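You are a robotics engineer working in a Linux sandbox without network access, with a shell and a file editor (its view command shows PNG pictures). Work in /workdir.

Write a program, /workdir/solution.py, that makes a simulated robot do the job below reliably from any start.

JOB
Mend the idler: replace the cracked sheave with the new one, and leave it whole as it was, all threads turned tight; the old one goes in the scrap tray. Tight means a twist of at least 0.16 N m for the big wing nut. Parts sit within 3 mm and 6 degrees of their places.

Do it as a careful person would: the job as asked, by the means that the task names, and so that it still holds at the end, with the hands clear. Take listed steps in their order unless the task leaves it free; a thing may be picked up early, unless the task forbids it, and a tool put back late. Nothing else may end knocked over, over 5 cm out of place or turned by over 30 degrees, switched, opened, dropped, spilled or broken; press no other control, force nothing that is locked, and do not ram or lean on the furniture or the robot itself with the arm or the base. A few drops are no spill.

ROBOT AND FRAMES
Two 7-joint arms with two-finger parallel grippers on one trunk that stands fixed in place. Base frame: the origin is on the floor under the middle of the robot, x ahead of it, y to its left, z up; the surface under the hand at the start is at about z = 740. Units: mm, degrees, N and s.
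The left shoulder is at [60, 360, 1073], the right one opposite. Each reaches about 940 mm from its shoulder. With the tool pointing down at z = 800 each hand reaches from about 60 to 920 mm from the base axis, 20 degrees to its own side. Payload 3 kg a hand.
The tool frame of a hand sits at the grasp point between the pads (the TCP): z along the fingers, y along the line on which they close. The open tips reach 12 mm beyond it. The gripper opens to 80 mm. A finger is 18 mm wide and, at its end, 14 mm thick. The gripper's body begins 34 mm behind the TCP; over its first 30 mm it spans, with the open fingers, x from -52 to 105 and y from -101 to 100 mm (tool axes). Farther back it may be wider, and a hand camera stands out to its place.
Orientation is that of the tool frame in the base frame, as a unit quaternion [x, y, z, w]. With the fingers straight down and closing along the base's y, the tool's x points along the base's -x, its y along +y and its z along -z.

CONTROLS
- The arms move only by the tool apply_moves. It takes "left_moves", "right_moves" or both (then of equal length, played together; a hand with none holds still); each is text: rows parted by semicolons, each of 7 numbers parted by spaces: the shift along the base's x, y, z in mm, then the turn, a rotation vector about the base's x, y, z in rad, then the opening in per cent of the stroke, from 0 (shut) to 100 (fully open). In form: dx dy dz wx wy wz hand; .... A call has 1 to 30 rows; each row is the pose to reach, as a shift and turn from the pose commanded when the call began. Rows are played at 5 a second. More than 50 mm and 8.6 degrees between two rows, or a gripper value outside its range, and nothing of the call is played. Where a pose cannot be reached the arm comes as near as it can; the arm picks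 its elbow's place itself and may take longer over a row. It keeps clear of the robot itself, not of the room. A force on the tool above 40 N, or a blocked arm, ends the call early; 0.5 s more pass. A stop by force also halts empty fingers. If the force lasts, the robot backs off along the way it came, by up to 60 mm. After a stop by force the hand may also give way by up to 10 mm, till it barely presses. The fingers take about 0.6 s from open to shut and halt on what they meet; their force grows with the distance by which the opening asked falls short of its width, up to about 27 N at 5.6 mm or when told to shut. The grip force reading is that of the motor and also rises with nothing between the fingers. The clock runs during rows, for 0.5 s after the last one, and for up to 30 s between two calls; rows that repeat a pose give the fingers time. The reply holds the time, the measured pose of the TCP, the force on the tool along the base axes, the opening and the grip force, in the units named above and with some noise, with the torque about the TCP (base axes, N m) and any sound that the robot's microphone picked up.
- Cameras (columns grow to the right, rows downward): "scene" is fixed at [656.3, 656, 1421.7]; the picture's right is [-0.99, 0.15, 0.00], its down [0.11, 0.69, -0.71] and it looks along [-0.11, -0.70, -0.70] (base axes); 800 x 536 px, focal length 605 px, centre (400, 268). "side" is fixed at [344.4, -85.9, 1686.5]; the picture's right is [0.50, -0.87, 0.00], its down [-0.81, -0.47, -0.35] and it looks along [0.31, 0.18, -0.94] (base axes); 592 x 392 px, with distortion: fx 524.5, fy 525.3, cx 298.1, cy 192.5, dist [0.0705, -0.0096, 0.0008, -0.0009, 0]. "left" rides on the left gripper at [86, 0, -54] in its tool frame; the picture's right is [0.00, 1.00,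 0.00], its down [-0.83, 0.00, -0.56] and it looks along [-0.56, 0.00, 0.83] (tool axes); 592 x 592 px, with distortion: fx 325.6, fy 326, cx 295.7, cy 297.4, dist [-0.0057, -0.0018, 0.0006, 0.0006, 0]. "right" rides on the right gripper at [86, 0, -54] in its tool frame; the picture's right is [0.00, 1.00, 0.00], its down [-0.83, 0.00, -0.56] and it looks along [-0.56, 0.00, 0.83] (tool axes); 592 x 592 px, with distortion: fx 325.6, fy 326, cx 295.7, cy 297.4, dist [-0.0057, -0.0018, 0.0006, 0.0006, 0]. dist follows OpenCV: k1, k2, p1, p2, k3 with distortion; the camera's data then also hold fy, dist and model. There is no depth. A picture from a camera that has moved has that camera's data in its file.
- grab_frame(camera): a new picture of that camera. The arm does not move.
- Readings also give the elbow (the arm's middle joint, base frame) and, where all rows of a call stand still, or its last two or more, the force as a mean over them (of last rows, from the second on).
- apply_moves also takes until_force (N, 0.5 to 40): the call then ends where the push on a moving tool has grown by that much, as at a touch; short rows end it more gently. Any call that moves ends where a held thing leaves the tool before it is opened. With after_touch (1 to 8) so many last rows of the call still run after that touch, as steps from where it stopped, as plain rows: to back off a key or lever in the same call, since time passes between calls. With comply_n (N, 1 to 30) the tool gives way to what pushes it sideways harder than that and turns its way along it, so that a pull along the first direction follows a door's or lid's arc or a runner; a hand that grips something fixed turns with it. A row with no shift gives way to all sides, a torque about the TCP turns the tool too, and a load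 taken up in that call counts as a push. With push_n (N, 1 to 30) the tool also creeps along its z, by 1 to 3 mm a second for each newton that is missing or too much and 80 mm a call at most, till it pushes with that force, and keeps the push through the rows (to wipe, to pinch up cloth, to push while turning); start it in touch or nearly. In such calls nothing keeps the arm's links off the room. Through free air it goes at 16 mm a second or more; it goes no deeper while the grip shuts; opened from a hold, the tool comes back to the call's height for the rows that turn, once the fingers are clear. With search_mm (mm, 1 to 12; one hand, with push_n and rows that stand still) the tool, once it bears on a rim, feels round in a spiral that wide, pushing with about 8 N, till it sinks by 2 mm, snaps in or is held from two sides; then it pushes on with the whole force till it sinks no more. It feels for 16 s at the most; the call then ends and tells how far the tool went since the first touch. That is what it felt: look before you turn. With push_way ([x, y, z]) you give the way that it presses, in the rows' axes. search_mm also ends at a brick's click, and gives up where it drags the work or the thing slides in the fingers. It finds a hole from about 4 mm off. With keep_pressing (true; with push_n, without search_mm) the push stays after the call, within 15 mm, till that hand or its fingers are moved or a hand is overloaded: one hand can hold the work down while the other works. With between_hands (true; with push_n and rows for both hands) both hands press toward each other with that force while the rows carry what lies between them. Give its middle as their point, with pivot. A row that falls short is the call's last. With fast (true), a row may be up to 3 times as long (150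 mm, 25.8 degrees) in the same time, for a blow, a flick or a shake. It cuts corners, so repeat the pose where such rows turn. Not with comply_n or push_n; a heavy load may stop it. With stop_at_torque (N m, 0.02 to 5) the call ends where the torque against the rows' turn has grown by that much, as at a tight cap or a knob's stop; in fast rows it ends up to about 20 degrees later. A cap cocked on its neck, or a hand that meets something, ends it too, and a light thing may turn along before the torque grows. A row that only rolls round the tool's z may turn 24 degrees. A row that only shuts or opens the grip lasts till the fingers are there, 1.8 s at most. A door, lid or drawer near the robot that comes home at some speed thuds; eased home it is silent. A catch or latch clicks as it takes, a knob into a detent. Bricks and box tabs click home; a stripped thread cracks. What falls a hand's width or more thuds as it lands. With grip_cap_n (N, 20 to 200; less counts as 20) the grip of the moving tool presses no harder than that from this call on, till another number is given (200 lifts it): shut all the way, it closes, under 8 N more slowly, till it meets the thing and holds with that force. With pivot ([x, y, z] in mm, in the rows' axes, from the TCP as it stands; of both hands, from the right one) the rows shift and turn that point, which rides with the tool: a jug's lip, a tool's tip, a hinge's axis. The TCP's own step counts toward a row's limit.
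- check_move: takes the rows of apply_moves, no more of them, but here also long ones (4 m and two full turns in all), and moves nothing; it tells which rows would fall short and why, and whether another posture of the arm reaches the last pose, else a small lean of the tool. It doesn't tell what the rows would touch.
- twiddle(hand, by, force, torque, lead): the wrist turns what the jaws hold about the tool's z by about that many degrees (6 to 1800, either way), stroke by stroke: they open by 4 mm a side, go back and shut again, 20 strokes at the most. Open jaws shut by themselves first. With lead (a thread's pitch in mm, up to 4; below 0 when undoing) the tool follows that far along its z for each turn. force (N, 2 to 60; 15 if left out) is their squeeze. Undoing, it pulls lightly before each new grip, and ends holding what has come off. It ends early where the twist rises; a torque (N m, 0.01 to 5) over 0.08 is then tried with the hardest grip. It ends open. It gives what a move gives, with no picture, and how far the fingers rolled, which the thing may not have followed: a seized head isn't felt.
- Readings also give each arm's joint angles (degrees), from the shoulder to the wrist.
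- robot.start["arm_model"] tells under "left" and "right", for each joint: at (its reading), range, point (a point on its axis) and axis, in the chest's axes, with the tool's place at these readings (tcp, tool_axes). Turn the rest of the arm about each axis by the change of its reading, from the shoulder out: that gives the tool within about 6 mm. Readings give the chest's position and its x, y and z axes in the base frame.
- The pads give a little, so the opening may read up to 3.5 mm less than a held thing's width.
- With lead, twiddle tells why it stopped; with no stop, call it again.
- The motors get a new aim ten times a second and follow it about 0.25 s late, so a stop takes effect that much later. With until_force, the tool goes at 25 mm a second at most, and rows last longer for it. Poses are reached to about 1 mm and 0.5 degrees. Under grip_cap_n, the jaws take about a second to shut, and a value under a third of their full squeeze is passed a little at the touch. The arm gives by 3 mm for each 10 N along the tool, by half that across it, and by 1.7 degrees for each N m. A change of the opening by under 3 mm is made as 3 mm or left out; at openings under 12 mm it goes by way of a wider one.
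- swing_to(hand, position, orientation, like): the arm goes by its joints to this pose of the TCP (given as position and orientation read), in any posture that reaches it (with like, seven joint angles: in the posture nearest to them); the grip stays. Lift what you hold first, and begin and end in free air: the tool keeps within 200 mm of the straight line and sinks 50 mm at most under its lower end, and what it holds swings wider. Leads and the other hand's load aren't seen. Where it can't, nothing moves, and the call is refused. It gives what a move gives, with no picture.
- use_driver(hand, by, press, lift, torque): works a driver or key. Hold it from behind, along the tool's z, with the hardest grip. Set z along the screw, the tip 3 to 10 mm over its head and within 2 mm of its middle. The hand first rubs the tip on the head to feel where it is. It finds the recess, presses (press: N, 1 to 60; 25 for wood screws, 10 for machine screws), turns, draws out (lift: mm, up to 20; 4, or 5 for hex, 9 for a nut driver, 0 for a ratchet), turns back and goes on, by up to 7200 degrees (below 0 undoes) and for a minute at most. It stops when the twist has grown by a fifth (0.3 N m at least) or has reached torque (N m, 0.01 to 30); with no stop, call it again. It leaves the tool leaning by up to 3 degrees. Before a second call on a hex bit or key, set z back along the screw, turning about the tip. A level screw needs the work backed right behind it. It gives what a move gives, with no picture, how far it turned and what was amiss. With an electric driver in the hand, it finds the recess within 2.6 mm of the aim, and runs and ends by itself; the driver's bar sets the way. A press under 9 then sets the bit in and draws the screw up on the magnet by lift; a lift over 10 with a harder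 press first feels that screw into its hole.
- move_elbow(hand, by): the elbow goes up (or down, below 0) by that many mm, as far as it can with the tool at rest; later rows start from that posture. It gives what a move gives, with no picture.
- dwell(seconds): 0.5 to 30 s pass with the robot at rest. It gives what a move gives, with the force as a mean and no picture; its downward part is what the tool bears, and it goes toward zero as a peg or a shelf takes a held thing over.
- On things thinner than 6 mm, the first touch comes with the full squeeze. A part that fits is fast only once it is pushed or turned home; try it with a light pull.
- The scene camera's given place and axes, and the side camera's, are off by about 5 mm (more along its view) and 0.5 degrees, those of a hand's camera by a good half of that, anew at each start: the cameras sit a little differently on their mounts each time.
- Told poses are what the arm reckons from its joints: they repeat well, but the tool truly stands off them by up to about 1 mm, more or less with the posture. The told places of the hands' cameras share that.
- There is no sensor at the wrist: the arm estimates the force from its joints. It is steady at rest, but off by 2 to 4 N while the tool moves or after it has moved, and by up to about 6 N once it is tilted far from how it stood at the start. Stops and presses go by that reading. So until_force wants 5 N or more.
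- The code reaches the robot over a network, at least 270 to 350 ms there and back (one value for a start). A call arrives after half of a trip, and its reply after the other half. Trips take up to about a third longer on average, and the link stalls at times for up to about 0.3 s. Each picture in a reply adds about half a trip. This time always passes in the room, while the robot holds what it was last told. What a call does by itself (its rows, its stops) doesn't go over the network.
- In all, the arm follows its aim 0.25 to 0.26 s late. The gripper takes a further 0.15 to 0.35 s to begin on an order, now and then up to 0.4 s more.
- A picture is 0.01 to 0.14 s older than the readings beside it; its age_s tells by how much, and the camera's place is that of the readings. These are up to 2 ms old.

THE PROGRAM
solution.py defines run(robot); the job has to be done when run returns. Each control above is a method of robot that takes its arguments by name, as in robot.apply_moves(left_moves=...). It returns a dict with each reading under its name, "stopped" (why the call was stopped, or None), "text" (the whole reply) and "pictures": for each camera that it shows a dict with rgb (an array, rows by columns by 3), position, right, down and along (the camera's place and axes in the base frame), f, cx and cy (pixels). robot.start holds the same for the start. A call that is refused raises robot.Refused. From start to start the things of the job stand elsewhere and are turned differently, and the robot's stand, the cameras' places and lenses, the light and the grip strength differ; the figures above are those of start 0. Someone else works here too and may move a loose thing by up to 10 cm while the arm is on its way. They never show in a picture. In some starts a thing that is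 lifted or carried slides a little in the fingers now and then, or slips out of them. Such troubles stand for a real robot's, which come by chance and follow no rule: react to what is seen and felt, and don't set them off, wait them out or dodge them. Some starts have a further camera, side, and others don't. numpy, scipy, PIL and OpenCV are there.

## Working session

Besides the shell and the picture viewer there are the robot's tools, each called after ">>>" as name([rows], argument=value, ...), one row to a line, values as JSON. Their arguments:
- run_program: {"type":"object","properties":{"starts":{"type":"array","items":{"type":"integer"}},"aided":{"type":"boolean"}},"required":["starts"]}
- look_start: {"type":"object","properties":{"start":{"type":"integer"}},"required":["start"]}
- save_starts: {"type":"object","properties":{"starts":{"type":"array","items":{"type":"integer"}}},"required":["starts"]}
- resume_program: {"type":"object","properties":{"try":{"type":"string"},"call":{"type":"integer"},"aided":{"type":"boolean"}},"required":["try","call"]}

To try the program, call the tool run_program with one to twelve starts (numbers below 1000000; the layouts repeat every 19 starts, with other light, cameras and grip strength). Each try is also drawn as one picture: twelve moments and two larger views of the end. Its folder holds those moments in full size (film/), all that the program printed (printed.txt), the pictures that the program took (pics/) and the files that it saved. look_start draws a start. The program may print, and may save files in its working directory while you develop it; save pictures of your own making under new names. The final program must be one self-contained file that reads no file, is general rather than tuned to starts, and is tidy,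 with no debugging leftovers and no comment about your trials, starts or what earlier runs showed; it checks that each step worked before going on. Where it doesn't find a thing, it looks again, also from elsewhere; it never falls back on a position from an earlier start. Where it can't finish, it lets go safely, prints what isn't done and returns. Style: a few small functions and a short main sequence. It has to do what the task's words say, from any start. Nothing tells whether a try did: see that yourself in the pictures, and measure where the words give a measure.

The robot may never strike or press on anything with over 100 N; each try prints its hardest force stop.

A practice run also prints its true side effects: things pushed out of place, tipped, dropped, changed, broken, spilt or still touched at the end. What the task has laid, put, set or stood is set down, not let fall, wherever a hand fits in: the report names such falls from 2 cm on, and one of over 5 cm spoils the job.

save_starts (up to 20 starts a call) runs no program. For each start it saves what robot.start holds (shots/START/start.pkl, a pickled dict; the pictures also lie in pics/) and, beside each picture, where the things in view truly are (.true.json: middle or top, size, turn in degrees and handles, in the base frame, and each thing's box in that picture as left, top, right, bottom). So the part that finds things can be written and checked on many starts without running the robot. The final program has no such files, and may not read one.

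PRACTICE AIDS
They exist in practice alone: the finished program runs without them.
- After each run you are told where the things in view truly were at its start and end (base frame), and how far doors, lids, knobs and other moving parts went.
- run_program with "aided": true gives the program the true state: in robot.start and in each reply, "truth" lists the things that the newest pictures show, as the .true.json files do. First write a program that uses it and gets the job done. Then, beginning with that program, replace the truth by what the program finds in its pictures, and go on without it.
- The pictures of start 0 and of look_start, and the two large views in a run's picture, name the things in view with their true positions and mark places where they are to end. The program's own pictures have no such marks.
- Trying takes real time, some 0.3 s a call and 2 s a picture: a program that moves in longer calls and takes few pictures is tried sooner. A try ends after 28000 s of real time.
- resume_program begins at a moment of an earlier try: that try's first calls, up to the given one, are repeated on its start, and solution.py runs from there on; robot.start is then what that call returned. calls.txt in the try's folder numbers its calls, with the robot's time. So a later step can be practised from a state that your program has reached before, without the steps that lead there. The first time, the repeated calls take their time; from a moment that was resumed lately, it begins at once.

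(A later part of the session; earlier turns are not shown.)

```bash
cd /workdir; awk '/== fit the cable guard/{c++} c>=1' runs/013_start3/log.txt | cut -c1-200 | sed 's/stopped in row//; s/the commanded pose.*//'
```

```text
== fit the cable guard
  go r t376 [609.0 -134.0 890.0 y-0.0 t0.0,-0.0] -> [610.5 -132.7 889.0 y-0.0 t0.1,0.0] w 40.0 F [0.5, -1.2, -0.8] Mz 0.07  
  pic 48 r [609.9 -132.9 888.9 y-0.0 t0.1,-0.1]
  go r t378 [609.0 -54.0 890.0 y-0.0 t0.0,0.0] -> [609.1 -55.9 891.4 y-0.0 t-0.0,-0.1] w 40.0 F [1.8, -1.3, -0.9] Mz 0.24  
  pic 49 r [608.4 -56.0 891.3 y-0.0 t0.1,-0.1]
find cable guard 0.94 [579.9 -69.2 740.1 y-79.1 t-0.0,-0.1] err [-0.39  0.27  0.05] tyaw -79.0 ttilt 0
grip cable guard [584.6 -93.7 753.1 y100.9 t0.0,0.0] intrusion -14.9
  go r t385 [584.6 -93.7 798.1 y100.9 t0.0,0.0] -> [585.2 -92.0 797.8 y101.2 t-0.1,-0.2] w 48.0 F [0.7, -0.7, -0.6] Mz 0.03  
  pic 50 r [584.8 -92.6 798.1 y101.1 t0.0,-0.2]
pick cable guard 0.95 [579.8 -69.3 740.1 y-79.1 t-0.0,-0.1] err [-0.45  0.1   0.05] tyaw -79.0 ttilt 0
  go r t387 [584.6 -93.9 777.1 y100.9 t0.0,-0.0] -> [585.3 -93.7 776.2 y100.6 t-0.4,0.0] w 48.0 F [1.5, -2.0, -0.6] Mz -0.07  
  go r t389 [584.6 -93.9 753.1 y100.9 t0.0,-0.0] -> [585.0 -93.4 752.6 y100.7 t-0.4,0.0] w 48.0 F [1.4, 0.1, 1.4] Mz 0.1 {'until_force': 8} 
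  go r t391 [584.6 -93.9 753.1 y100.9 t0.0,-0.0] -> [584.6 -93.5 752.6 y100.6 t-0.3,-0.0] w 29.3 F [1.3, 0.4, -0.1] Mz 0.08  
  go r t393 [584.6 -93.9 862.0 y100.9 t0.0,-0.0] -> [584.9 -93.8 861.6 y100.6 t-0.3,-0.0] w 29.0 F [0.8, -0.6, -0.7] Mz 0.08  
  go r t395 [708.5 20.7 862.0 y100.8 t0.0,-0.0] -> [709.1 21.1 861.2 y100.7 t-0.2,0.1] w 29.0 F [-0.8, -1.4, -0.8] Mz 0.01  
  pic 51 r [708.6 20.7 861.1 y100.6 t-0.2,-0.1]
idler 0.69 [712.8 -3.8 740.0 y-79.3 t0.0,0.0] err [-1.09  0.55  0.  ] tyaw -79.0 ttilt 0
in hand cable guard 0.82 [25.3 0.1 -12.9 y-179.7 t-0.4,0.1] | free 0.82 [25.2 0.1 -12.8 y-179.7 t-0.4,0.2] | was [25.0 -0.0 -13.0 y180.0 t0.0,0.0] err [-0.42  0.93  0.09] tyaw -79.0 ttilt 0
  go r t397 [717.5 -28.6 835.0 y100.4 t-0.0,0.4] -> [718.5 -28.8 835.1 y100.7 t-0.2,0.6] w 29.0 F [1.7, 0.7, 1.1] Mz 0.19  
  pic 52 r [717.7 -28.9 835.2 y100.6 t-0.1,0.6]
in hand cable guard 0.82 [25.2 0.1 -12.8 y-179.7 t-0.4,0.0] | free 0.82 [25.1 0.1 -12.7 y-179.7 t-0.4,-0.1] | was [25.3 0.1 -12.9 y-179.7 t-0.4,0.1] err [-0.25  0.25  0.17] tyaw -79.0 ttilt 1
  go r t399 [717.5 -28.5 835.0 y100.5 t-0.1,0.4] -> [718.3 -28.5 835.1 y100.1 t-0.3,0.1] w 29.0 F [1.6, 1.1, 1.1] Mz 0.15  
  go r t402 [717.5 -28.5 803.0 y100.5 t-0.1,0.4] -> [717.8 -28.0 804.6 y100.2 t-0.4,0.3] w 29.0 F [1.1, 1.0, 2.7] Mz 0.08 {'until_force': 6} 
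  go r t404 [717.5 -28.5 862.0 y100.5 t-0.1,0.4] -> [717.8 -27.9 862.1 y100.2 t0.2,0.0] w 47.1 F [1.6, -0.7, -0.7] Mz 0.08  
== fit the cable guard
  go r t407 [741.9 -65.4 890.0 y-0.0 t0.0,-0.0] -> [742.4 -65.0 890.2 y-0.1 t0.1,-0.0] w 47.1 F [1.0, -0.3, -1.9] Mz 0.04  
  pic 53 r [741.2 -65.3 890.2 y-0.1 t0.1,-0.0]
  go r t409 [739.3 13.1 890.0 y0.0 t0.0,0.0] -> [740.7 12.8 890.2 y-0.0 t-0.0,0.1] w 47.1 F [1.6, -0.8, -0.5] Mz -0.1  
  pic 54 r [740.4 13.2 890.4 y-0.1 t-0.0,-0.0]
find idler 0.62 [713.3 -3.7 739.6 y-79.2 t0.0,0.0] err [-0.59  0.67 -0.44] tyaw -79.0 ttilt 0
idler 0.61 [713.2 -3.8 740.0 y-79.3 t0.0,0.0] err [-0.71  0.6   0.  ] tyaw -79.0 ttilt 0
on stud cable guard 0.80 [-0.1 0.3 51.8 y-0.2 t-0.1,-0.9]
== fit the wing nut
  go r t413 [595.0 -36.0 890.0 y0.0 t0.0,-0.0] -> [594.5 -36.2 889.9 y0.0 t-0.3,-0.1] w 47.1 F [3.2, -0.7, -0.2] Mz 0.0  
  pic 55 r [594.1 -36.1 889.8 y-0.0 t0.0,-0.0]
  go r t416 [595.0 44.0 890.0 y-0.0 t0.0,0.0] -> [595.4 44.3 889.5 y-0.0 t-0.0,0.1] w 47.1 F [2.8, 0.4, -0.4] Mz 0.12  
  pic 56 r [594.8 43.9 889.4 y-0.0 t0.1,-0.0]
find wing nut 0.54 [570.5 5.0 739.6 y21.0 t0.1,-0.2] err [-0.45 -0.04 -0.43] tyaw 21.0 ttilt 0
grip wing nut [570.5 5.0 754.1 y21.0 t0.0,0.0] intrusion -36.5
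  go r t420 [570.5 5.0 799.1 y21.0 t0.0,0.0] -> [571.9 5.3 799.2 y21.0 t-0.5,0.0] w 35.2 F [0.6, -0.3, -0.1] Mz 0.22  
  pic 57 r [571.2 4.8 799.2 y21.0 t-0.4,0.0]
pick wing nut 0.58 [570.8 4.7 739.6 y21.2 t0.1,-0.2] err [-0.14 -0.37 -0.43] tyaw 21.0 ttilt 0
  go r t422 [570.8 4.7 778.1 y21.2 t-0.0,-0.0] -> [571.1 4.7 777.9 y21.0 t0.0,-0.2] w 35.2 F [-0.6, 1.2, -0.1] Mz 0.27  
  go r t424 [570.8 4.7 754.1 y21.2 t-0.0,-0.0] -> [571.0 5.3 754.4 y21.0 t0.0,-0.1] w 35.2 F [-0.3, -1.1, 1.4] Mz 0.08 {'until_force': 8} 
  go r t425 [570.8 4.7 754.1 y21.2 t-0.0,-0.0] -> [571.0 5.2 754.3 y21.0 t0.0,-0.1] w 16.9 F [-0.3, -1.1, 1.5] Mz 0.09  
  go r t427 [570.8 4.7 862.0 y21.2 t-0.0,-0.0] -> [570.8 5.2 862.1 y21.0 t0.0,-0.1] w 16.9 F [-0.4, -0.4, -0.9] Mz 0.11  
  go r t431 [704.6 19.7 862.0 y110.0 t-0.0,-0.0] -> [705.3 19.9 862.2 y109.8 t-0.2,-0.1] w 16.9 F [2.3, 0.4, -1.5] Mz 0.13  
  pic 58 r [704.8 19.6 862.4 y109.7 t-0.3,-0.0]
idler 0.64 [713.0 -3.8 740.0 y-79.4 t0.0,0.0] err [-0.92  0.61  0.  ] tyaw -79.0 ttilt 0
in hand wing nut 0.50 [0.8 0.1 -14.6 y0.3 t0.4,-0.0] | free 0.54 [1.7 -0.0 -15.5 y0.6 t2.3,0.7] | was [0.0 0.0 -14.5 y-0.0 t0.0,0.0] err [-0.54  1.4  -0.2 ] tyaw 110.0 ttilt 0
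  go r t432 [713.4 -4.6 836.6 y110.0 t0.1,-0.3] -> [713.5 -3.4 837.2 y110.4 t0.6,-0.4] w 16.9 F [1.7, 0.5, 0.1] Mz 0.16  
  pic 59 r [713.5 -4.4 836.7 y110.3 t0.6,-0.3]
in hand wing nut 0.53 [1.0 -0.0 -14.8 y-0.1 t0.7,-0.2] | free 0.53 [2.1 0.0 -15.8 y-0.2 t2.6,-0.4] | was [0.8 0.1 -14.6 y0.3 t0.4,-0.0] err [-0.92  1.73 -0.09] tyaw 111.0 ttilt 0
  go r t434 [713.4 -4.9 836.7 y110.0 t0.0,-0.7] -> [713.7 -4.2 836.5 y110.4 t-0.2,-0.4] w 16.9 F [1.8, 0.6, 0.2] Mz 0.16  
  go r t436 [713.4 -4.9 820.7 y110.0 t0.0,-0.7] -> [713.3 -3.9 822.0 y110.4 t-0.2,-0.4] w 16.9 F [1.3, -0.2, 0.3] Mz 0.31 {'until_force': 6}  4 (right hand): the force on the tool change
  go r t439 [713.3 -3.9 820.5 y-70.0 t-0.0,0.0] -> [713.5 -4.3 821.6 y-69.6 t0.0,0.4] w 16.9 F [0.4, -0.8, 3.8] Mz 0.19  
  go r t440 [713.3 -3.9 821.4 y-70.0 t-0.0,0.0] -> [713.5 -4.3 821.6 y-69.6 t0.0,0.4] w 16.9 F [1.5, -0.1, 1.6] Mz 0.13  
  go r t442 [713.3 -3.9 824.9 y-70.0 t-0.0,0.0] -> [713.4 -4.3 821.6 y-70.1 t0.0,0.4] w 16.9 F [4.3, 1.3, -6.0] Mz 0.21  
  go r t443 [713.3 -3.9 821.4 y-70.0 t-0.0,0.0] -> [713.5 -4.3 821.6 y-70.1 t0.0,0.4] w 16.9 F [1.0, -0.7, 0.5] Mz 0.2  
  go r t444 [713.3 -3.9 862.0 y-70.0 t-0.0,0.0] -> [713.3 -4.0 862.5 y-70.1 t0.0,0.4] w 36.1 F [0.7, 0.0, -1.7] Mz 0.09  
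== fit the wing nut
  go r t447 [742.1 -65.4 890.0 y0.0 t0.0,-0.0] -> [741.8 -65.0 889.8 y-0.0 t-0.3,0.2] w 36.1 F [0.8, -0.5, -0.2] Mz 0.01  
  pic 60 r [741.1 -66.4 890.8 y-0.4 t-0.3,0.2]
  go r t450 [739.3 13.1 890.0 y-0.0 t-0.0,-0.0] -> [740.2 13.7 889.2 y0.1 t0.2,-0.1] w 36.1 F [0.8, -0.5, -1.7] Mz 0.21  
  pic 61 r [739.6 13.4 889.5 y0.1 t0.2,-0.1]
find idler 0.59 [713.4 -3.7 739.7 y-79.4 t0.0,0.0] err [-0.57  0.7  -0.34] tyaw -79.0 ttilt 0
idler 0.58 [713.3 -3.7 740.0 y-79.4 t0.0,0.0] err [-0.67  0.65  0.  ] tyaw -79.0 ttilt 0
on stud wing nut 0.59 [0.1 -0.2 66.9 y9.7 t0.3,-0.0]
== tighten the wing nut
  go r t455 [742.3 -65.4 890.0 y0.0 t-0.0,0.0] -> [742.8 -64.9 889.7 y0.1 t-0.2,-0.0] w 36.1 F [1.5, 0.5, -1.7] Mz 0.08  
  pic 62 r [742.0 -65.0 890.0 y0.0 t-0.2,-0.1]
  go r t457 [739.3 13.0 890.0 y-0.0 t-0.0,0.0] -> [740.5 13.4 890.8 y0.1 t-0.1,0.1] w 36.1 F [2.3, -0.5, 0.9] Mz 0.2  
  pic 63 r [739.9 12.8 890.9 y0.0 t-0.1,0.1]
find idler 0.58 [713.3 -3.8 739.9 y-79.4 t0.0,0.0] err [-0.69  0.55 -0.1 ] tyaw -79.0 ttilt 0
idler 0.58 [713.2 -3.8 740.0 y-79.4 t0.0,0.0] err [-0.73  0.54  0.  ] tyaw -79.0 ttilt 0
on stud wing nut 0.58 [0.1 -0.3 67.2 y9.9 t0.7,-0.4]
  go r t464 [713.2 -3.8 861.7 y-69.5 t0.0,0.0] -> [713.5 -3.5 860.3 y-69.5 t-0.0,-0.3] w 53.9 F [1.6, -1.7, -0.6] Mz 0.2  
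  pic 64 r [712.8 -3.8 860.5 y-69.5 t-0.0,-0.2]
idler 0.62 [713.1 -4.0 740.0 y-79.5 t0.0,0.0] err [-0.88  0.34  0.  ] tyaw -79.0 ttilt 0
  go r t466 [713.1 -4.0 845.7 y-69.5 t0.0,0.0] -> [713.9 -4.1 845.8 y-69.4 t0.0,0.3] w 53.9 F [2.4, -1.7, 0.8] Mz 0.12  
  go r t468 [713.1 -4.0 821.7 y-69.5 t0.0,0.0] -> [713.6 -4.3 821.3 y-69.4 t0.0,0.3] w 53.9 F [0.4, -0.8, 1.7] Mz 0.19 {'until_force': 8} 
  go r t470 [713.1 -4.0 821.7 y-69.5 t0.0,0.0] -> [713.5 -4.2 821.6 y-69.4 t0.0,0.3] w 16.9 F [-0.5, -1.5, 1.8] Mz 0.18  
  go r t471 [713.1 -4.0 821.7 y-70.0 t0.0,0.0] -> [713.4 -4.2 821.6 y-69.9 t0.0,0.3] w 16.9 F [0.3, -1.1, 1.7] Mz 0.2 {'stop_at_torque': 0.45} 
  go r t476 [713.1 -4.0 821.7 y110.0 t0.0,0.0] -> [713.4 -4.3 821.8 y110.0 t0.2,-0.1] w 16.9 F [-0.9, -2.5, 0.2] Mz 0.19  
  go r t478 [713.1 -4.0 821.1 y-70.0 t0.0,0.0] -> [713.3 -3.8 821.0 y-70.3 t0.2,-0.1] w 16.9 F [-1.9, -2.7, -0.7] Mz -0.01 {'stop_at_torque': 0.45} 
  go r t483 [713.1 -4.0 821.1 y110.0 t0.0,0.0] -> [713.3 -4.1 820.9 y110.1 t-0.0,0.2] w 16.9 F [-0.2, -1.1, -0.7] Mz 0.07  
  go r t486 [713.1 -4.0 820.5 y-70.0 t0.0,0.0] -> [713.6 -4.0 820.1 y-70.2 t0.1,-0.1] w 16.9 F [-3.2, -2.2, 1.2] Mz 0.06 {'stop_at_torque': 0.45} 
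  go r t490 [713.1 -4.0 820.5 y110.0 t0.0,0.0] -> [713.3 -4.3 819.5 y110.0 t-0.2,-0.0] w 17.2 F [-0.3, -0.7, -1.6] Mz 0.11  
  go r t493 [713.1 -4.0 819.9 y-70.0 t0.0,0.0] -> [713.4 -4.0 818.7 y-70.2 t0.1,-0.1] w 17.2 F [-2.0, -2.0, 0.5] Mz 0.2 {'stop_at_torque': 0.45} 
  go r t498 [713.1 -4.0 819.9 y110.0 t0.0,0.0] -> [713.7 -4.9 819.5 y110.0 t-0.0,0.2] w 16.9 F [-0.7, -2.6, 1.3] Mz 0.08  
  go r t501 [713.1 -4.0 819.2 y-70.0 t0.0,0.0] -> [713.3 -3.3 818.6 y-70.2 t0.1,-0.1] w 16.9 F [-3.0, -1.5, 0.4] Mz 0.02 {'stop_at_torque': 0.45} 
  go r t506 [713.1 -4.0 819.2 y110.0 t0.0,0.0] -> [713.6 -4.7 819.5 y110.2 t-0.2,-0.0] w 16.9 F [-0.8, -1.5, -0.5] Mz 0.18  
  go r t508 [713.1 -4.0 818.6 y-70.0 t0.0,0.0] -> [713.1 -3.5 818.7 y-70.0 t0.1,-0.1] w 16.9 F [-0.9, -0.4, -0.5] Mz 0.07 {'stop_at_torque': 0.45} 
  go r t513 [713.1 -4.0 818.6 y110.0 t0.0,0.0] -> [713.6 -4.2 818.2 y110.2 t0.0,-0.2] w 16.9 F [0.7, -1.7, 0.4] Mz 0.01  
  go r t516 [713.1 -4.0 818.0 y-70.0 t0.0,0.0] -> [713.5 -3.9 817.6 y-70.3 t0.1,0.1] w 16.9 F [-2.3, -1.4, 0.7] Mz 0.1 {'stop_at_torque': 0.45} 
  go r t521 [713.1 -4.0 818.0 y110.0 t0.0,0.0] -> [713.5 -4.3 818.1 y110.1 t0.1,-0.1] w 16.9 F [-1.0, -1.1, 0.3] Mz 0.05  
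  go r t524 [713.1 -4.0 817.4 y-70.0 t0.0,0.0] -> [713.3 -3.5 817.4 y-70.0 t0.1,-0.1] w 16.9 F [-0.7, 0.1, -0.8] Mz 0.17 {'stop_at_torque': 0.45} 
  go r t529 [713.1 -4.0 817.4 y110.0 t0.0,0.0] -> [713.7 -4.5 817.4 y110.0 t0.1,0.1] w 16.9 F [-0.9, -3.3, 0.0] Mz 0.04  
  go r t531 [713.1 -4.0 816.7 y-70.0 t0.0,0.0] -> [713.3 -3.2 816.4 y-70.0 t0.2,-0.1] w 16.9 F [-3.3, -1.2, 0.0] Mz -0.03 {'stop_at_torque': 0.45} 
  go r t536 [713.1 -4.0 816.7 y110.0 t0.0,0.0] -> [713.6 -4.5 816.6 y110.1 t-0.1,0.1] w 16.9 F [-1.8, -2.9, -0.4] Mz 0.06  
  go r t538 [713.1 -4.0 816.1 y-70.0 t0.0,0.0] -> [713.6 -3.7 815.9 y-70.2 t0.1,-0.1] w 16.9 F [-1.1, -2.0, -0.1] Mz 0.11 {'stop_at_torque': 0.45} 
  go r t543 [713.1 -4.0 816.1 y110.0 t0.0,0.0] -> [713.7 -4.8 816.7 y110.1 t-0.1,-0.1] w 16.9 F [-1.1, -1.3, 0.0] Mz 0.14  
  go r t547 [713.1 -4.0 816.0 y65.0 t0.0,0.0] -> [713.2 -4.8 816.5 y65.0 t-0.0,-0.0] w 16.9 F [-3.2, -2.4, 0.4] Mz 0.03 {'stop_at_torque': 0.3} 
  go r t552 [713.1 -4.0 815.8 y20.0 t0.0,0.0] -> [712.7 -4.2 816.1 y20.0 t0.1,-0.1] w 16.9 F [-2.6, -2.3, 1.8] Mz 0.17 {'stop_at_torque': 0.3} 
  go r t556 [713.1 -4.0 815.7 y-25.0 t0.0,0.0] -> [712.8 -3.7 816.0 y-25.0 t-0.0,-0.1] w 16.9 F [-1.5, -1.4, 1.3] Mz 0.08 {'stop_at_torque': 0.3} 
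  go r t561 [713.1 -4.0 815.5 y-70.0 t0.0,0.0] -> [713.5 -3.4 815.8 y-69.9 t0.0,-0.2] w 16.9 F [-2.3, -0.6, 0.4] Mz -0.08 {'stop_at_torque': 0.3} 
  go r t565 [713.1 -4.0 815.5 y110.0 t0.0,0.0] -> [713.7 -3.9 815.3 y110.0 t-0.0,-0.3] w 16.9 F [-1.9, -1.7, 1.0] Mz 0.02  
  go r t568 [713.1 -4.0 815.3 y65.0 t0.0,0.0] -> [713.7 -4.0 815.2 y91.9 t-0.2,-0.2] w 16.9 F [0.8, -0.1, 0.7] Mz 0.22 {'stop_at_torque': 0.3}  7 (right hand): the torque grew by the amo
  go r t569 [713.7 -4.0 815.2 y90.9 t0.0,0.0] -> [713.7 -4.0 815.2 y91.1 t-0.2,-0.2] w 16.9 F [0.8, -0.3, 0.7] Mz 0.22  
  go r t571 [713.7 -4.0 815.2 y89.9 t0.0,0.0] -> [713.7 -4.0 815.2 y90.3 t-0.2,-0.2] w 16.9 F [0.5, 0.2, 0.6] Mz 0.22  
  go r t572 [713.7 -4.0 815.2 y88.9 t0.0,0.0] -> [713.7 -4.0 815.2 y89.4 t-0.2,-0.2] w 16.9 F [0.9, 0.6, 0.4] Mz 0.17  
  go r t574 [713.7 -4.0 815.2 y87.9 t0.0,0.0] -> [713.7 -4.0 815.2 y88.1 t-0.2,-0.2] w 16.9 F [1.0, 0.8, 0.4] Mz 0.17  
  go r t575 [713.7 -4.0 815.2 y86.9 t0.0,0.0] -> [713.7 -4.0 815.2 y87.0 t-0.2,-0.2] w 16.9 F [1.4, 1.4, 0.8] Mz 0.23  
  go r t576 [713.7 -4.0 815.2 y85.9 t0.0,0.0] -> [713.7 -4.0 815.2 y86.1 t-0.1,-0.2] w 16.9 F [1.5, 0.7, 1.1] Mz 0.23  
  go r t578 [713.7 -4.0 815.2 y84.9 t0.0,0.0] -> [713.7 -4.0 815.2 y85.1 t-0.1,-0.2] w 16.9 F [1.6, 0.8, 0.9] Mz 0.18  
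  go r t580 [713.7 -4.0 815.2 y83.9 t0.0,0.0] -> [713.7 -4.0 815.2 y84.2 t-0.1,-0.2] w 16.9 F [1.3, 0.8, 0.7] Mz 0.21  
  go r t581 [713.7 -4.0 815.2 y82.9 t0.0,0.0] -> [713.7 -4.0 815.2 y83.2 t-0.1,-0.2] w 16.9 F [1.5, 0.6, 1.0] Mz 0.17  
  go r t582 [713.7 -4.0 815.2 y81.9 t0.0,0.0] -> [713.7 -4.0 815.2 y82.1 t-0.2,-0.2] w 16.9 F [1.5, 0.9, 0.7] Mz 0.15  
  go r t587 [713.7 -4.0 815.0 y36.9 t0.0,0.0] -> [713.6 -4.0 815.0 y37.1 t-0.2,-0.1] w 16.9 F [1.8, 0.6, -1.5] Mz 0.2 {'stop_at_torque': 0.3} 
  go r t591 [713.7 -4.0 814.9 y-8.1 t0.0,0.0] -> [713.6 -4.0 814.8 y-8.0 t-0.1,-0.1] w 16.9 F [1.0, -1.0, 0.0] Mz 0.03 {'stop_at_torque': 0.3} 
  go r t595 [713.7 -4.0 814.7 y-53.1 t0.0,0.0] -> [713.7 -4.0 814.7 y-49.2 t-0.1,0.0] w 16.9 F [2.1, -0.4, -0.4] Mz 0.17 {'stop_at_torque': 0.3}  15 (right hand): the torque grew by the 
  go r t597 [713.7 -4.0 814.7 y-50.2 t0.0,0.0] -> [713.7 -4.0 814.7 y-49.6 t-0.1,0.0] w 16.9 F [2.3, -0.7, -0.3] Mz 0.49  
  go r t598 [713.7 -4.0 814.7 y-51.2 t0.0,0.0] -> [713.7 -3.9 814.7 y-50.8 t0.2,0.2] w 16.9 F [2.3, -0.3, -0.1] Mz 0.46  
  go r t600 [713.7 -4.0 814.7 y-52.2 t0.0,0.0] -> [713.7 -3.9 814.7 y-51.6 t0.2,0.2] w 16.9 F [2.6, 0.5, -0.2] Mz 0.48  
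  go r t601 [713.7 -4.0 814.7 y-53.2 t0.0,0.0] -> [713.7 -4.0 814.7 y-52.4 t0.2,-0.1] w 16.9 F [2.3, -0.3, -0.8] Mz 0.46  
  go r t603 [713.7 -4.0 814.7 y-54.2 t0.0,0.0] -> [713.7 -4.0 814.7 y-53.6 t0.3,-0.2] w 16.9 F [1.7, 0.4, -0.8] Mz 0.44  
  go r t604 [713.7 -4.0 814.7 y-55.2 t0.0,0.0] -> [713.7 -3.9 814.7 y-54.7 t0.1,0.1] w 16.9 F [1.9, 1.0, -0.9] Mz 0.39  
  go r t606 [713.7 -4.0 814.7 y-56.2 t0.0,0.0] -> [713.7 -3.9 814.7 y-55.4 t0.2,0.1] w 16.9 F [2.3, 0.3, -1.4] Mz 0.39  
  go r t607 [713.7 -4.0 814.7 y-57.2 t0.0,0.0] -> [713.7 -3.9 814.7 y-56.6 t0.1,-0.2] w 16.9 F [2.5, 0.1, -1.4] Mz 0.52  
  go r t609 [713.7 -4.0 862.0 y-57.2 t0.0,0.0] -> [713.1 -4.4 861.9 y-56.7 t-0.1,-0.1] w 53.9 F [2.0, -1.7, -1.7] Mz 0.01  
  go r t612 [742.1 -65.7 890.0 y0.0 t0.0,0.0] -> [742.4 -66.6 889.5 y0.5 t0.2,-0.2] w 53.9 F [1.4, 0.7, -1.7] Mz -0.05  
  pic 65 r [741.4 -66.5 889.9 y0.1 t0.2,-0.2]
  go r t614 [739.4 12.9 890.0 y0.0 t-0.0,-0.0] -> [739.5 13.7 889.6 y-0.0 t-0.2,0.2] w 53.9 F [1.4, -0.9, -1.0] Mz -0.03  
  pic 66 r [739.3 13.2 890.2 y-0.0 t-0.2,0.1]
find idler 0.58 [713.7 -3.5 739.8 y-79.1 t0.0,0.0] err [-0.12  0.86 -0.2 ] tyaw -79.0 ttilt 0
idler 0.58 [713.7 -3.6 740.0 y-79.1 t0.0,0.0] err [-0.18  0.84  0.  ] tyaw -79.0 ttilt 0
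on stud wing nut 0.56 [0.3 -0.3 60.0 y19.7 t-0.0,-0.0]
== check the scrap tray
  go r t621 [480.0 -430.0 1040.0 y-0.0 t0.0,0.0] -> [480.4 -429.7 1039.4 y0.2 t-0.1,0.1] w 80.1 F [2.3, -1.6, -1.1] Mz 0.05  
  go l t624 [724.8 165.0 890.0 y-0.0 t0.0,0.0] -> [725.0 164.9 891.1 y0.1 t-0.1,-0.3] w 79.9 F [-2.0, 0.2, 1.1] Mz 0.19  
  pic 67 l [724.2 164.4 890.0 y-0.0 t-0.1,-0.2]
  go l t626 [724.8 245.0 890.0 y0.0 t-0.0,0.0] -> [725.0 246.2 890.5 y0.1 t-0.2,-0.2] w 79.9 F [-0.3, -0.3, -1.1] Mz 0.13  
  pic 68 l [725.0 245.3 890.2 y-0.0 t-0.2,-0.2]
find scrap tray 0.85 [699.4 205.0 739.6 y90.0 t0.0,0.0] err [-0.57  0.03 -0.36] tyaw -90.0 ttilt 0
  go l t629 [724.7 164.9 890.0 y-0.0 t0.0,0.0] -> [724.7 165.4 890.6 y0.1 t-0.0,0.1] w 79.9 F [-0.9, 0.9, -0.8] Mz 0.16  
  pic 69 l [724.4 164.9 890.1 y-0.0 t0.0,0.2]
  go l t631 [724.7 244.9 890.0 y0.0 t-0.0,-0.0] -> [724.9 244.5 890.2 y-0.0 t-0.0,0.5] w 79.9 F [-0.8, 0.6, -0.8] Mz 0.27  
  pic 70 l [724.8 245.2 889.9 y-0.0 t0.0,0.2]
find cracked sheave 0.88 [699.5 204.8 743.9 y-0.0 t-0.4,0.6] err [ 0.43 -0.15 -0.08] tyaw -59.0 ttilt 0
  go l t635 [480.0 430.0 1040.0 y-0.0 t0.0,0.0] -> [480.0 429.9 1040.6 y-0.0 t-0.0,0.1] w 79.9 F [-0.2, 0.6, 0.2] Mz 0.11  
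```

```bash
cd /workdir && awk '/== fit the wing nut/{c++} c>=1' runs/013_start4/log.txt | head -48| cut -c1-220; grep -h -B3 'SETBACK stopped' runs/013_start[56]/log.txt | cut -c1-220
```

```text
== fit the wing nut
  go r t380 [581.0 -60.0 890.0 y0.0 t-0.0,0.0] -> [580.1 -60.9 889.6 y-0.1 t-0.1,0.1] w 47.0 F [-0.1, 0.5, -1.3] Mz -0.11  
  pic 55 r [580.7 -60.5 889.9 y-0.1 t0.1,0.1]
  go r t382 [581.0 20.0 890.0 y-0.0 t-0.0,0.0] -> [581.1 20.0 890.4 y0.3 t0.1,0.2] w 47.0 F [-1.1, 0.0, -1.1] Mz 0.02  
  pic 56 r [581.5 20.4 890.5 y0.3 t0.1,-0.0]
find wing nut 0.53 [556.2 -20.0 738.8 y18.9 t0.4,-0.2] err [ 1.29  0.93 -1.23] tyaw -161.0 ttilt 0
grip wing nut [556.2 -20.0 753.3 y18.9 t0.0,0.0] intrusion -8.5
  go r t386 [556.2 -20.0 798.3 y18.9 t0.0,0.0] -> [555.8 -20.3 798.2 y19.2 t-0.1,0.1] w 35.0 F [-0.6, 0.8, -2.0] Mz -0.09  
  pic 57 r [556.1 -20.3 798.3 y19.1 t-0.1,-0.0]
pick wing nut 0.49 [556.6 -20.2 738.8 y18.9 t0.4,-0.2] err [ 1.65  0.71 -1.24] tyaw -161.0 ttilt 0
  go r t388 [556.6 -20.2 777.3 y18.9 t0.0,0.0] -> [556.0 -20.1 777.1 y18.6 t-0.1,0.1] w 35.0 F [-0.6, -0.3, 0.1] Mz 0.07  
  go r t390 [556.6 -20.2 753.3 y18.9 t0.0,0.0] -> [556.0 -19.6 753.5 y18.6 t-0.1,0.1] w 35.0 F [-0.4, 0.0, 0.5] Mz 0.11 {'until_force': 8} 
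  go r t391 [556.6 -20.2 753.3 y18.9 t0.0,0.0] -> [556.0 -19.7 753.4 y18.6 t-0.1,0.1] w 17.0 F [-0.4, 0.0, 0.6] Mz 0.09  
  go r t393 [556.6 -20.2 862.0 y18.9 t0.0,0.0] -> [556.1 -21.0 861.8 y18.6 t-0.1,0.1] w 17.0 F [-1.9, 0.8, -2.8] Mz -0.06  
  go r t395 [658.2 -80.4 862.0 y110.0 t-0.0,0.0] -> [594.9 -43.1 861.8 y53.7 t-0.1,0.2] w 0.0 F [-2.8, 1.0, -1.7] Mz 0.03  stopped in row 5 (right hand): the held thing left the tool; the commanded pose is now the measur
SETBACK stopped in row 5 (right hand): the held thing left the tool; the commanded pose is now the measured one
  go r t397 [594.9 -43.1 862.0 y53.7 t-0.1,0.2] -> [595.0 -43.1 861.8 y53.7 t-0.1,0.2] w 40.1 F [-2.6, 0.9, -1.9] Mz 0.03  
== fit the wing nut
  go r t399 [688.0 -165.6 890.0 y-0.0 t0.0,-0.0] -> [688.7 -165.3 890.2 y-0.2 t-0.1,-0.2] w 40.1 F [-1.3, 1.4, -0.4] Mz -0.03  
  pic 58 r [688.6 -165.8 889.9 y-0.1 t0.0,-0.2]
  go r t401 [688.0 -85.6 890.0 y0.0 t0.0,-0.0] -> [687.6 -85.9 890.4 y-0.0 t-0.0,0.0] w 40.1 F [0.1, -0.5, -1.8] Mz 0.01  
  pic 59 r [687.7 -85.6 890.6 y-0.1 t0.1,0.0]
find idler 0.68 [666.8 -103.6 739.6 y-99.8 t0.0,0.0] err [ 1.07  1.69 -0.45] tyaw -100.0 ttilt 0
idler 0.67 [666.7 -103.7 740.0 y-99.9 t0.0,0.0] err [0.91 1.63 0.  ] tyaw -100.0 ttilt 0
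on stud wing nut 0.18 [0.0 -0.0 63.7 y12.3 t0.3,-0.6]
  go r t406 [691.7 -143.9 890.0 y-0.0 t-0.0,-0.0] -> [691.8 -144.0 889.5 y0.1 t-0.0,-0.0] w 40.1 F [-1.5, 1.3, -1.5] Mz -0.06  
  pic 60 r [691.9 -143.7 889.6 y0.0 t-0.0,0.0]
  go r t407 [691.7 -63.9 890.0 y-0.0 t0.0,0.0] -> [690.6 -64.6 889.8 y-0.0 t-0.0,0.3] w 40.1 F [-0.3, -0.5, -1.8] Mz 0.08  
  pic 61 r [691.1 -63.8 890.0 y0.1 t0.0,0.1]
find wing nut 0.57 [585.4 -36.6 740.1 y55.5 t1.4,-1.0] err [0.65 1.19 0.06] tyaw -125.0 ttilt 0
grip wing nut [585.4 -36.6 754.6 y55.5 t0.0,0.0] intrusion 11.0
  go r t412 [585.4 -36.6 799.6 y55.5 t0.0,0.0] -> [585.5 -36.5 799.1 y55.5 t-0.1,0.1] w 36.0 F [-0.3, 0.3, 0.0] Mz -0.04  
  pic 62 r [586.1 -36.5 799.4 y55.5 t-0.0,0.0]
pick wing nut 0.52 [584.9 -37.1 740.1 y54.6 t1.4,-1.0] err [0.16 0.72 0.07] tyaw -125.0 ttilt 0
  go r t414 [584.9 -37.1 778.6 y54.6 t0.0,0.0] -> [584.3 -37.6 779.5 y54.7 t-0.1,-0.3] w 36.0 F [-0.8, 0.7, -0.6] Mz 0.17  
  go r t416 [584.9 -37.1 754.6 y54.6 t0.0,0.0] -> [585.8 -37.1 765.1 y54.4 t-0.6,-0.1] w 36.0 F [-1.6, 0.8, -0.3] Mz 0.04 {'until_force': 8} stopped in row 6 (right hand): the force on the tool changed by as much as was 
  go r t418 [585.8 -37.1 765.1 y54.4 t-0.6,-0.1] -> [584.5 -37.3 765.6 y54.5 t-0.3,-0.2] w 2.9 F [-1.1, 1.3, -0.6] Mz -0.02  
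SETBACK the jaws missed the wing nut
  go r t420 [585.8 -37.1 862.0 y54.4 t-0.6,-0.1] -> [584.0 -37.0 861.8 y54.5 t-0.0,-0.0] w 39.8 F [0.3, -0.5, -3.0] Mz 0.07  
== fit the wing nut
  go r t422 [610.2 -77.3 890.0 y0.0 t0.0,-0.0] -> [609.2 -77.9 889.9 y-0.1 t0.5,-0.5] w 39.8 F [-0.6, 1.1, -3.2] Mz 0.04  
  pic 63 r [609.4 -78.0 890.3 y0.1 t0.3,-0.5]
  go r t424 [610.2 2.7 890.0 y0.0 t-0.0,-0.0] -> [609.2 3.5 889.7 y0.2 t0.1,0.0] w 39.8 F [-0.9, -1.1, -1.6] Mz -0.03  
  pic 64 r [609.5 3.7 889.9 y0.2 t0.1,-0.1]
find wing nut 0.51 [585.6 -36.7 738.3 y54.6 t0.1,0.1] err [ 0.59  1.34 -1.7 ] tyaw -126.0 ttilt 0
grip wing nut [585.6 -36.7 752.8 y54.6 t0.0,0.0] intrusion 12.8
  go r t429 [585.6 -36.7 797.8 y54.6 t0.0,0.0] -> [585.1 -36.8 797.3 y54.5 t-0.2,0.2] w 36.0 F [-0.4, -0.1, -1.4] Mz 0.09  
  pic 65 r [585.7 -36.9 797.3 y54.4 t-0.2,0.0]
  go l t364 [563.2 -18.5 754.0 y64.7 t-0.0,-0.0] -> [562.6 -18.7 753.8 y64.3 t0.0,-0.3] w 47.2 F [-0.6, -0.7, 1.8] Mz 0.14 {'until_force': 8} 
  go l t366 [563.2 -18.5 754.0 y64.7 t-0.0,-0.0] -> [562.9 -18.5 754.2 y64.3 t0.0,-0.3] w 29.0 F [-0.6, -0.6, 2.0] Mz 0.15  
  go l t367 [563.2 -18.5 862.0 y64.7 t-0.0,-0.0] -> [562.6 -18.4 816.0 y64.3 t-0.2,-0.1] w 0.0 F [0.9, -0.1, 2.9] Mz 0.09  stopped in row 4 (left hand): the held thing left the tool; the commanded pose is now the measure
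SETBACK stopped in row 4 (left hand): the held thing left the tool; the commanded pose is now the measured one
--
  go l t251 [691.4 2.9 785.2 y-0.0 t0.0,0.0] -> [691.9 3.4 785.4 y0.2 t0.0,-0.1] w 71.0 F [1.0, 0.4, -1.0] Mz 0.02 {'until_force': 8} 
  go l t253 [691.4 2.9 785.2 y-0.0 t0.0,0.0] -> [691.9 3.5 785.5 y0.2 t0.0,-0.1] w 52.9 F [0.9, 0.5, -0.9] Mz 0.02  
  go l t255 [691.4 2.9 862.0 y-0.0 t0.0,0.0] -> [691.5 3.6 854.6 y0.2 t0.2,0.0] w 0.0 F [0.0, -0.1, -0.4] Mz -0.15  stopped in row 7 (left hand): the held thing left the tool; the commanded pose is now the measured one
SETBACK stopped in row 7 (left hand): the held thing left the tool; the commanded pose is now the measured one
```

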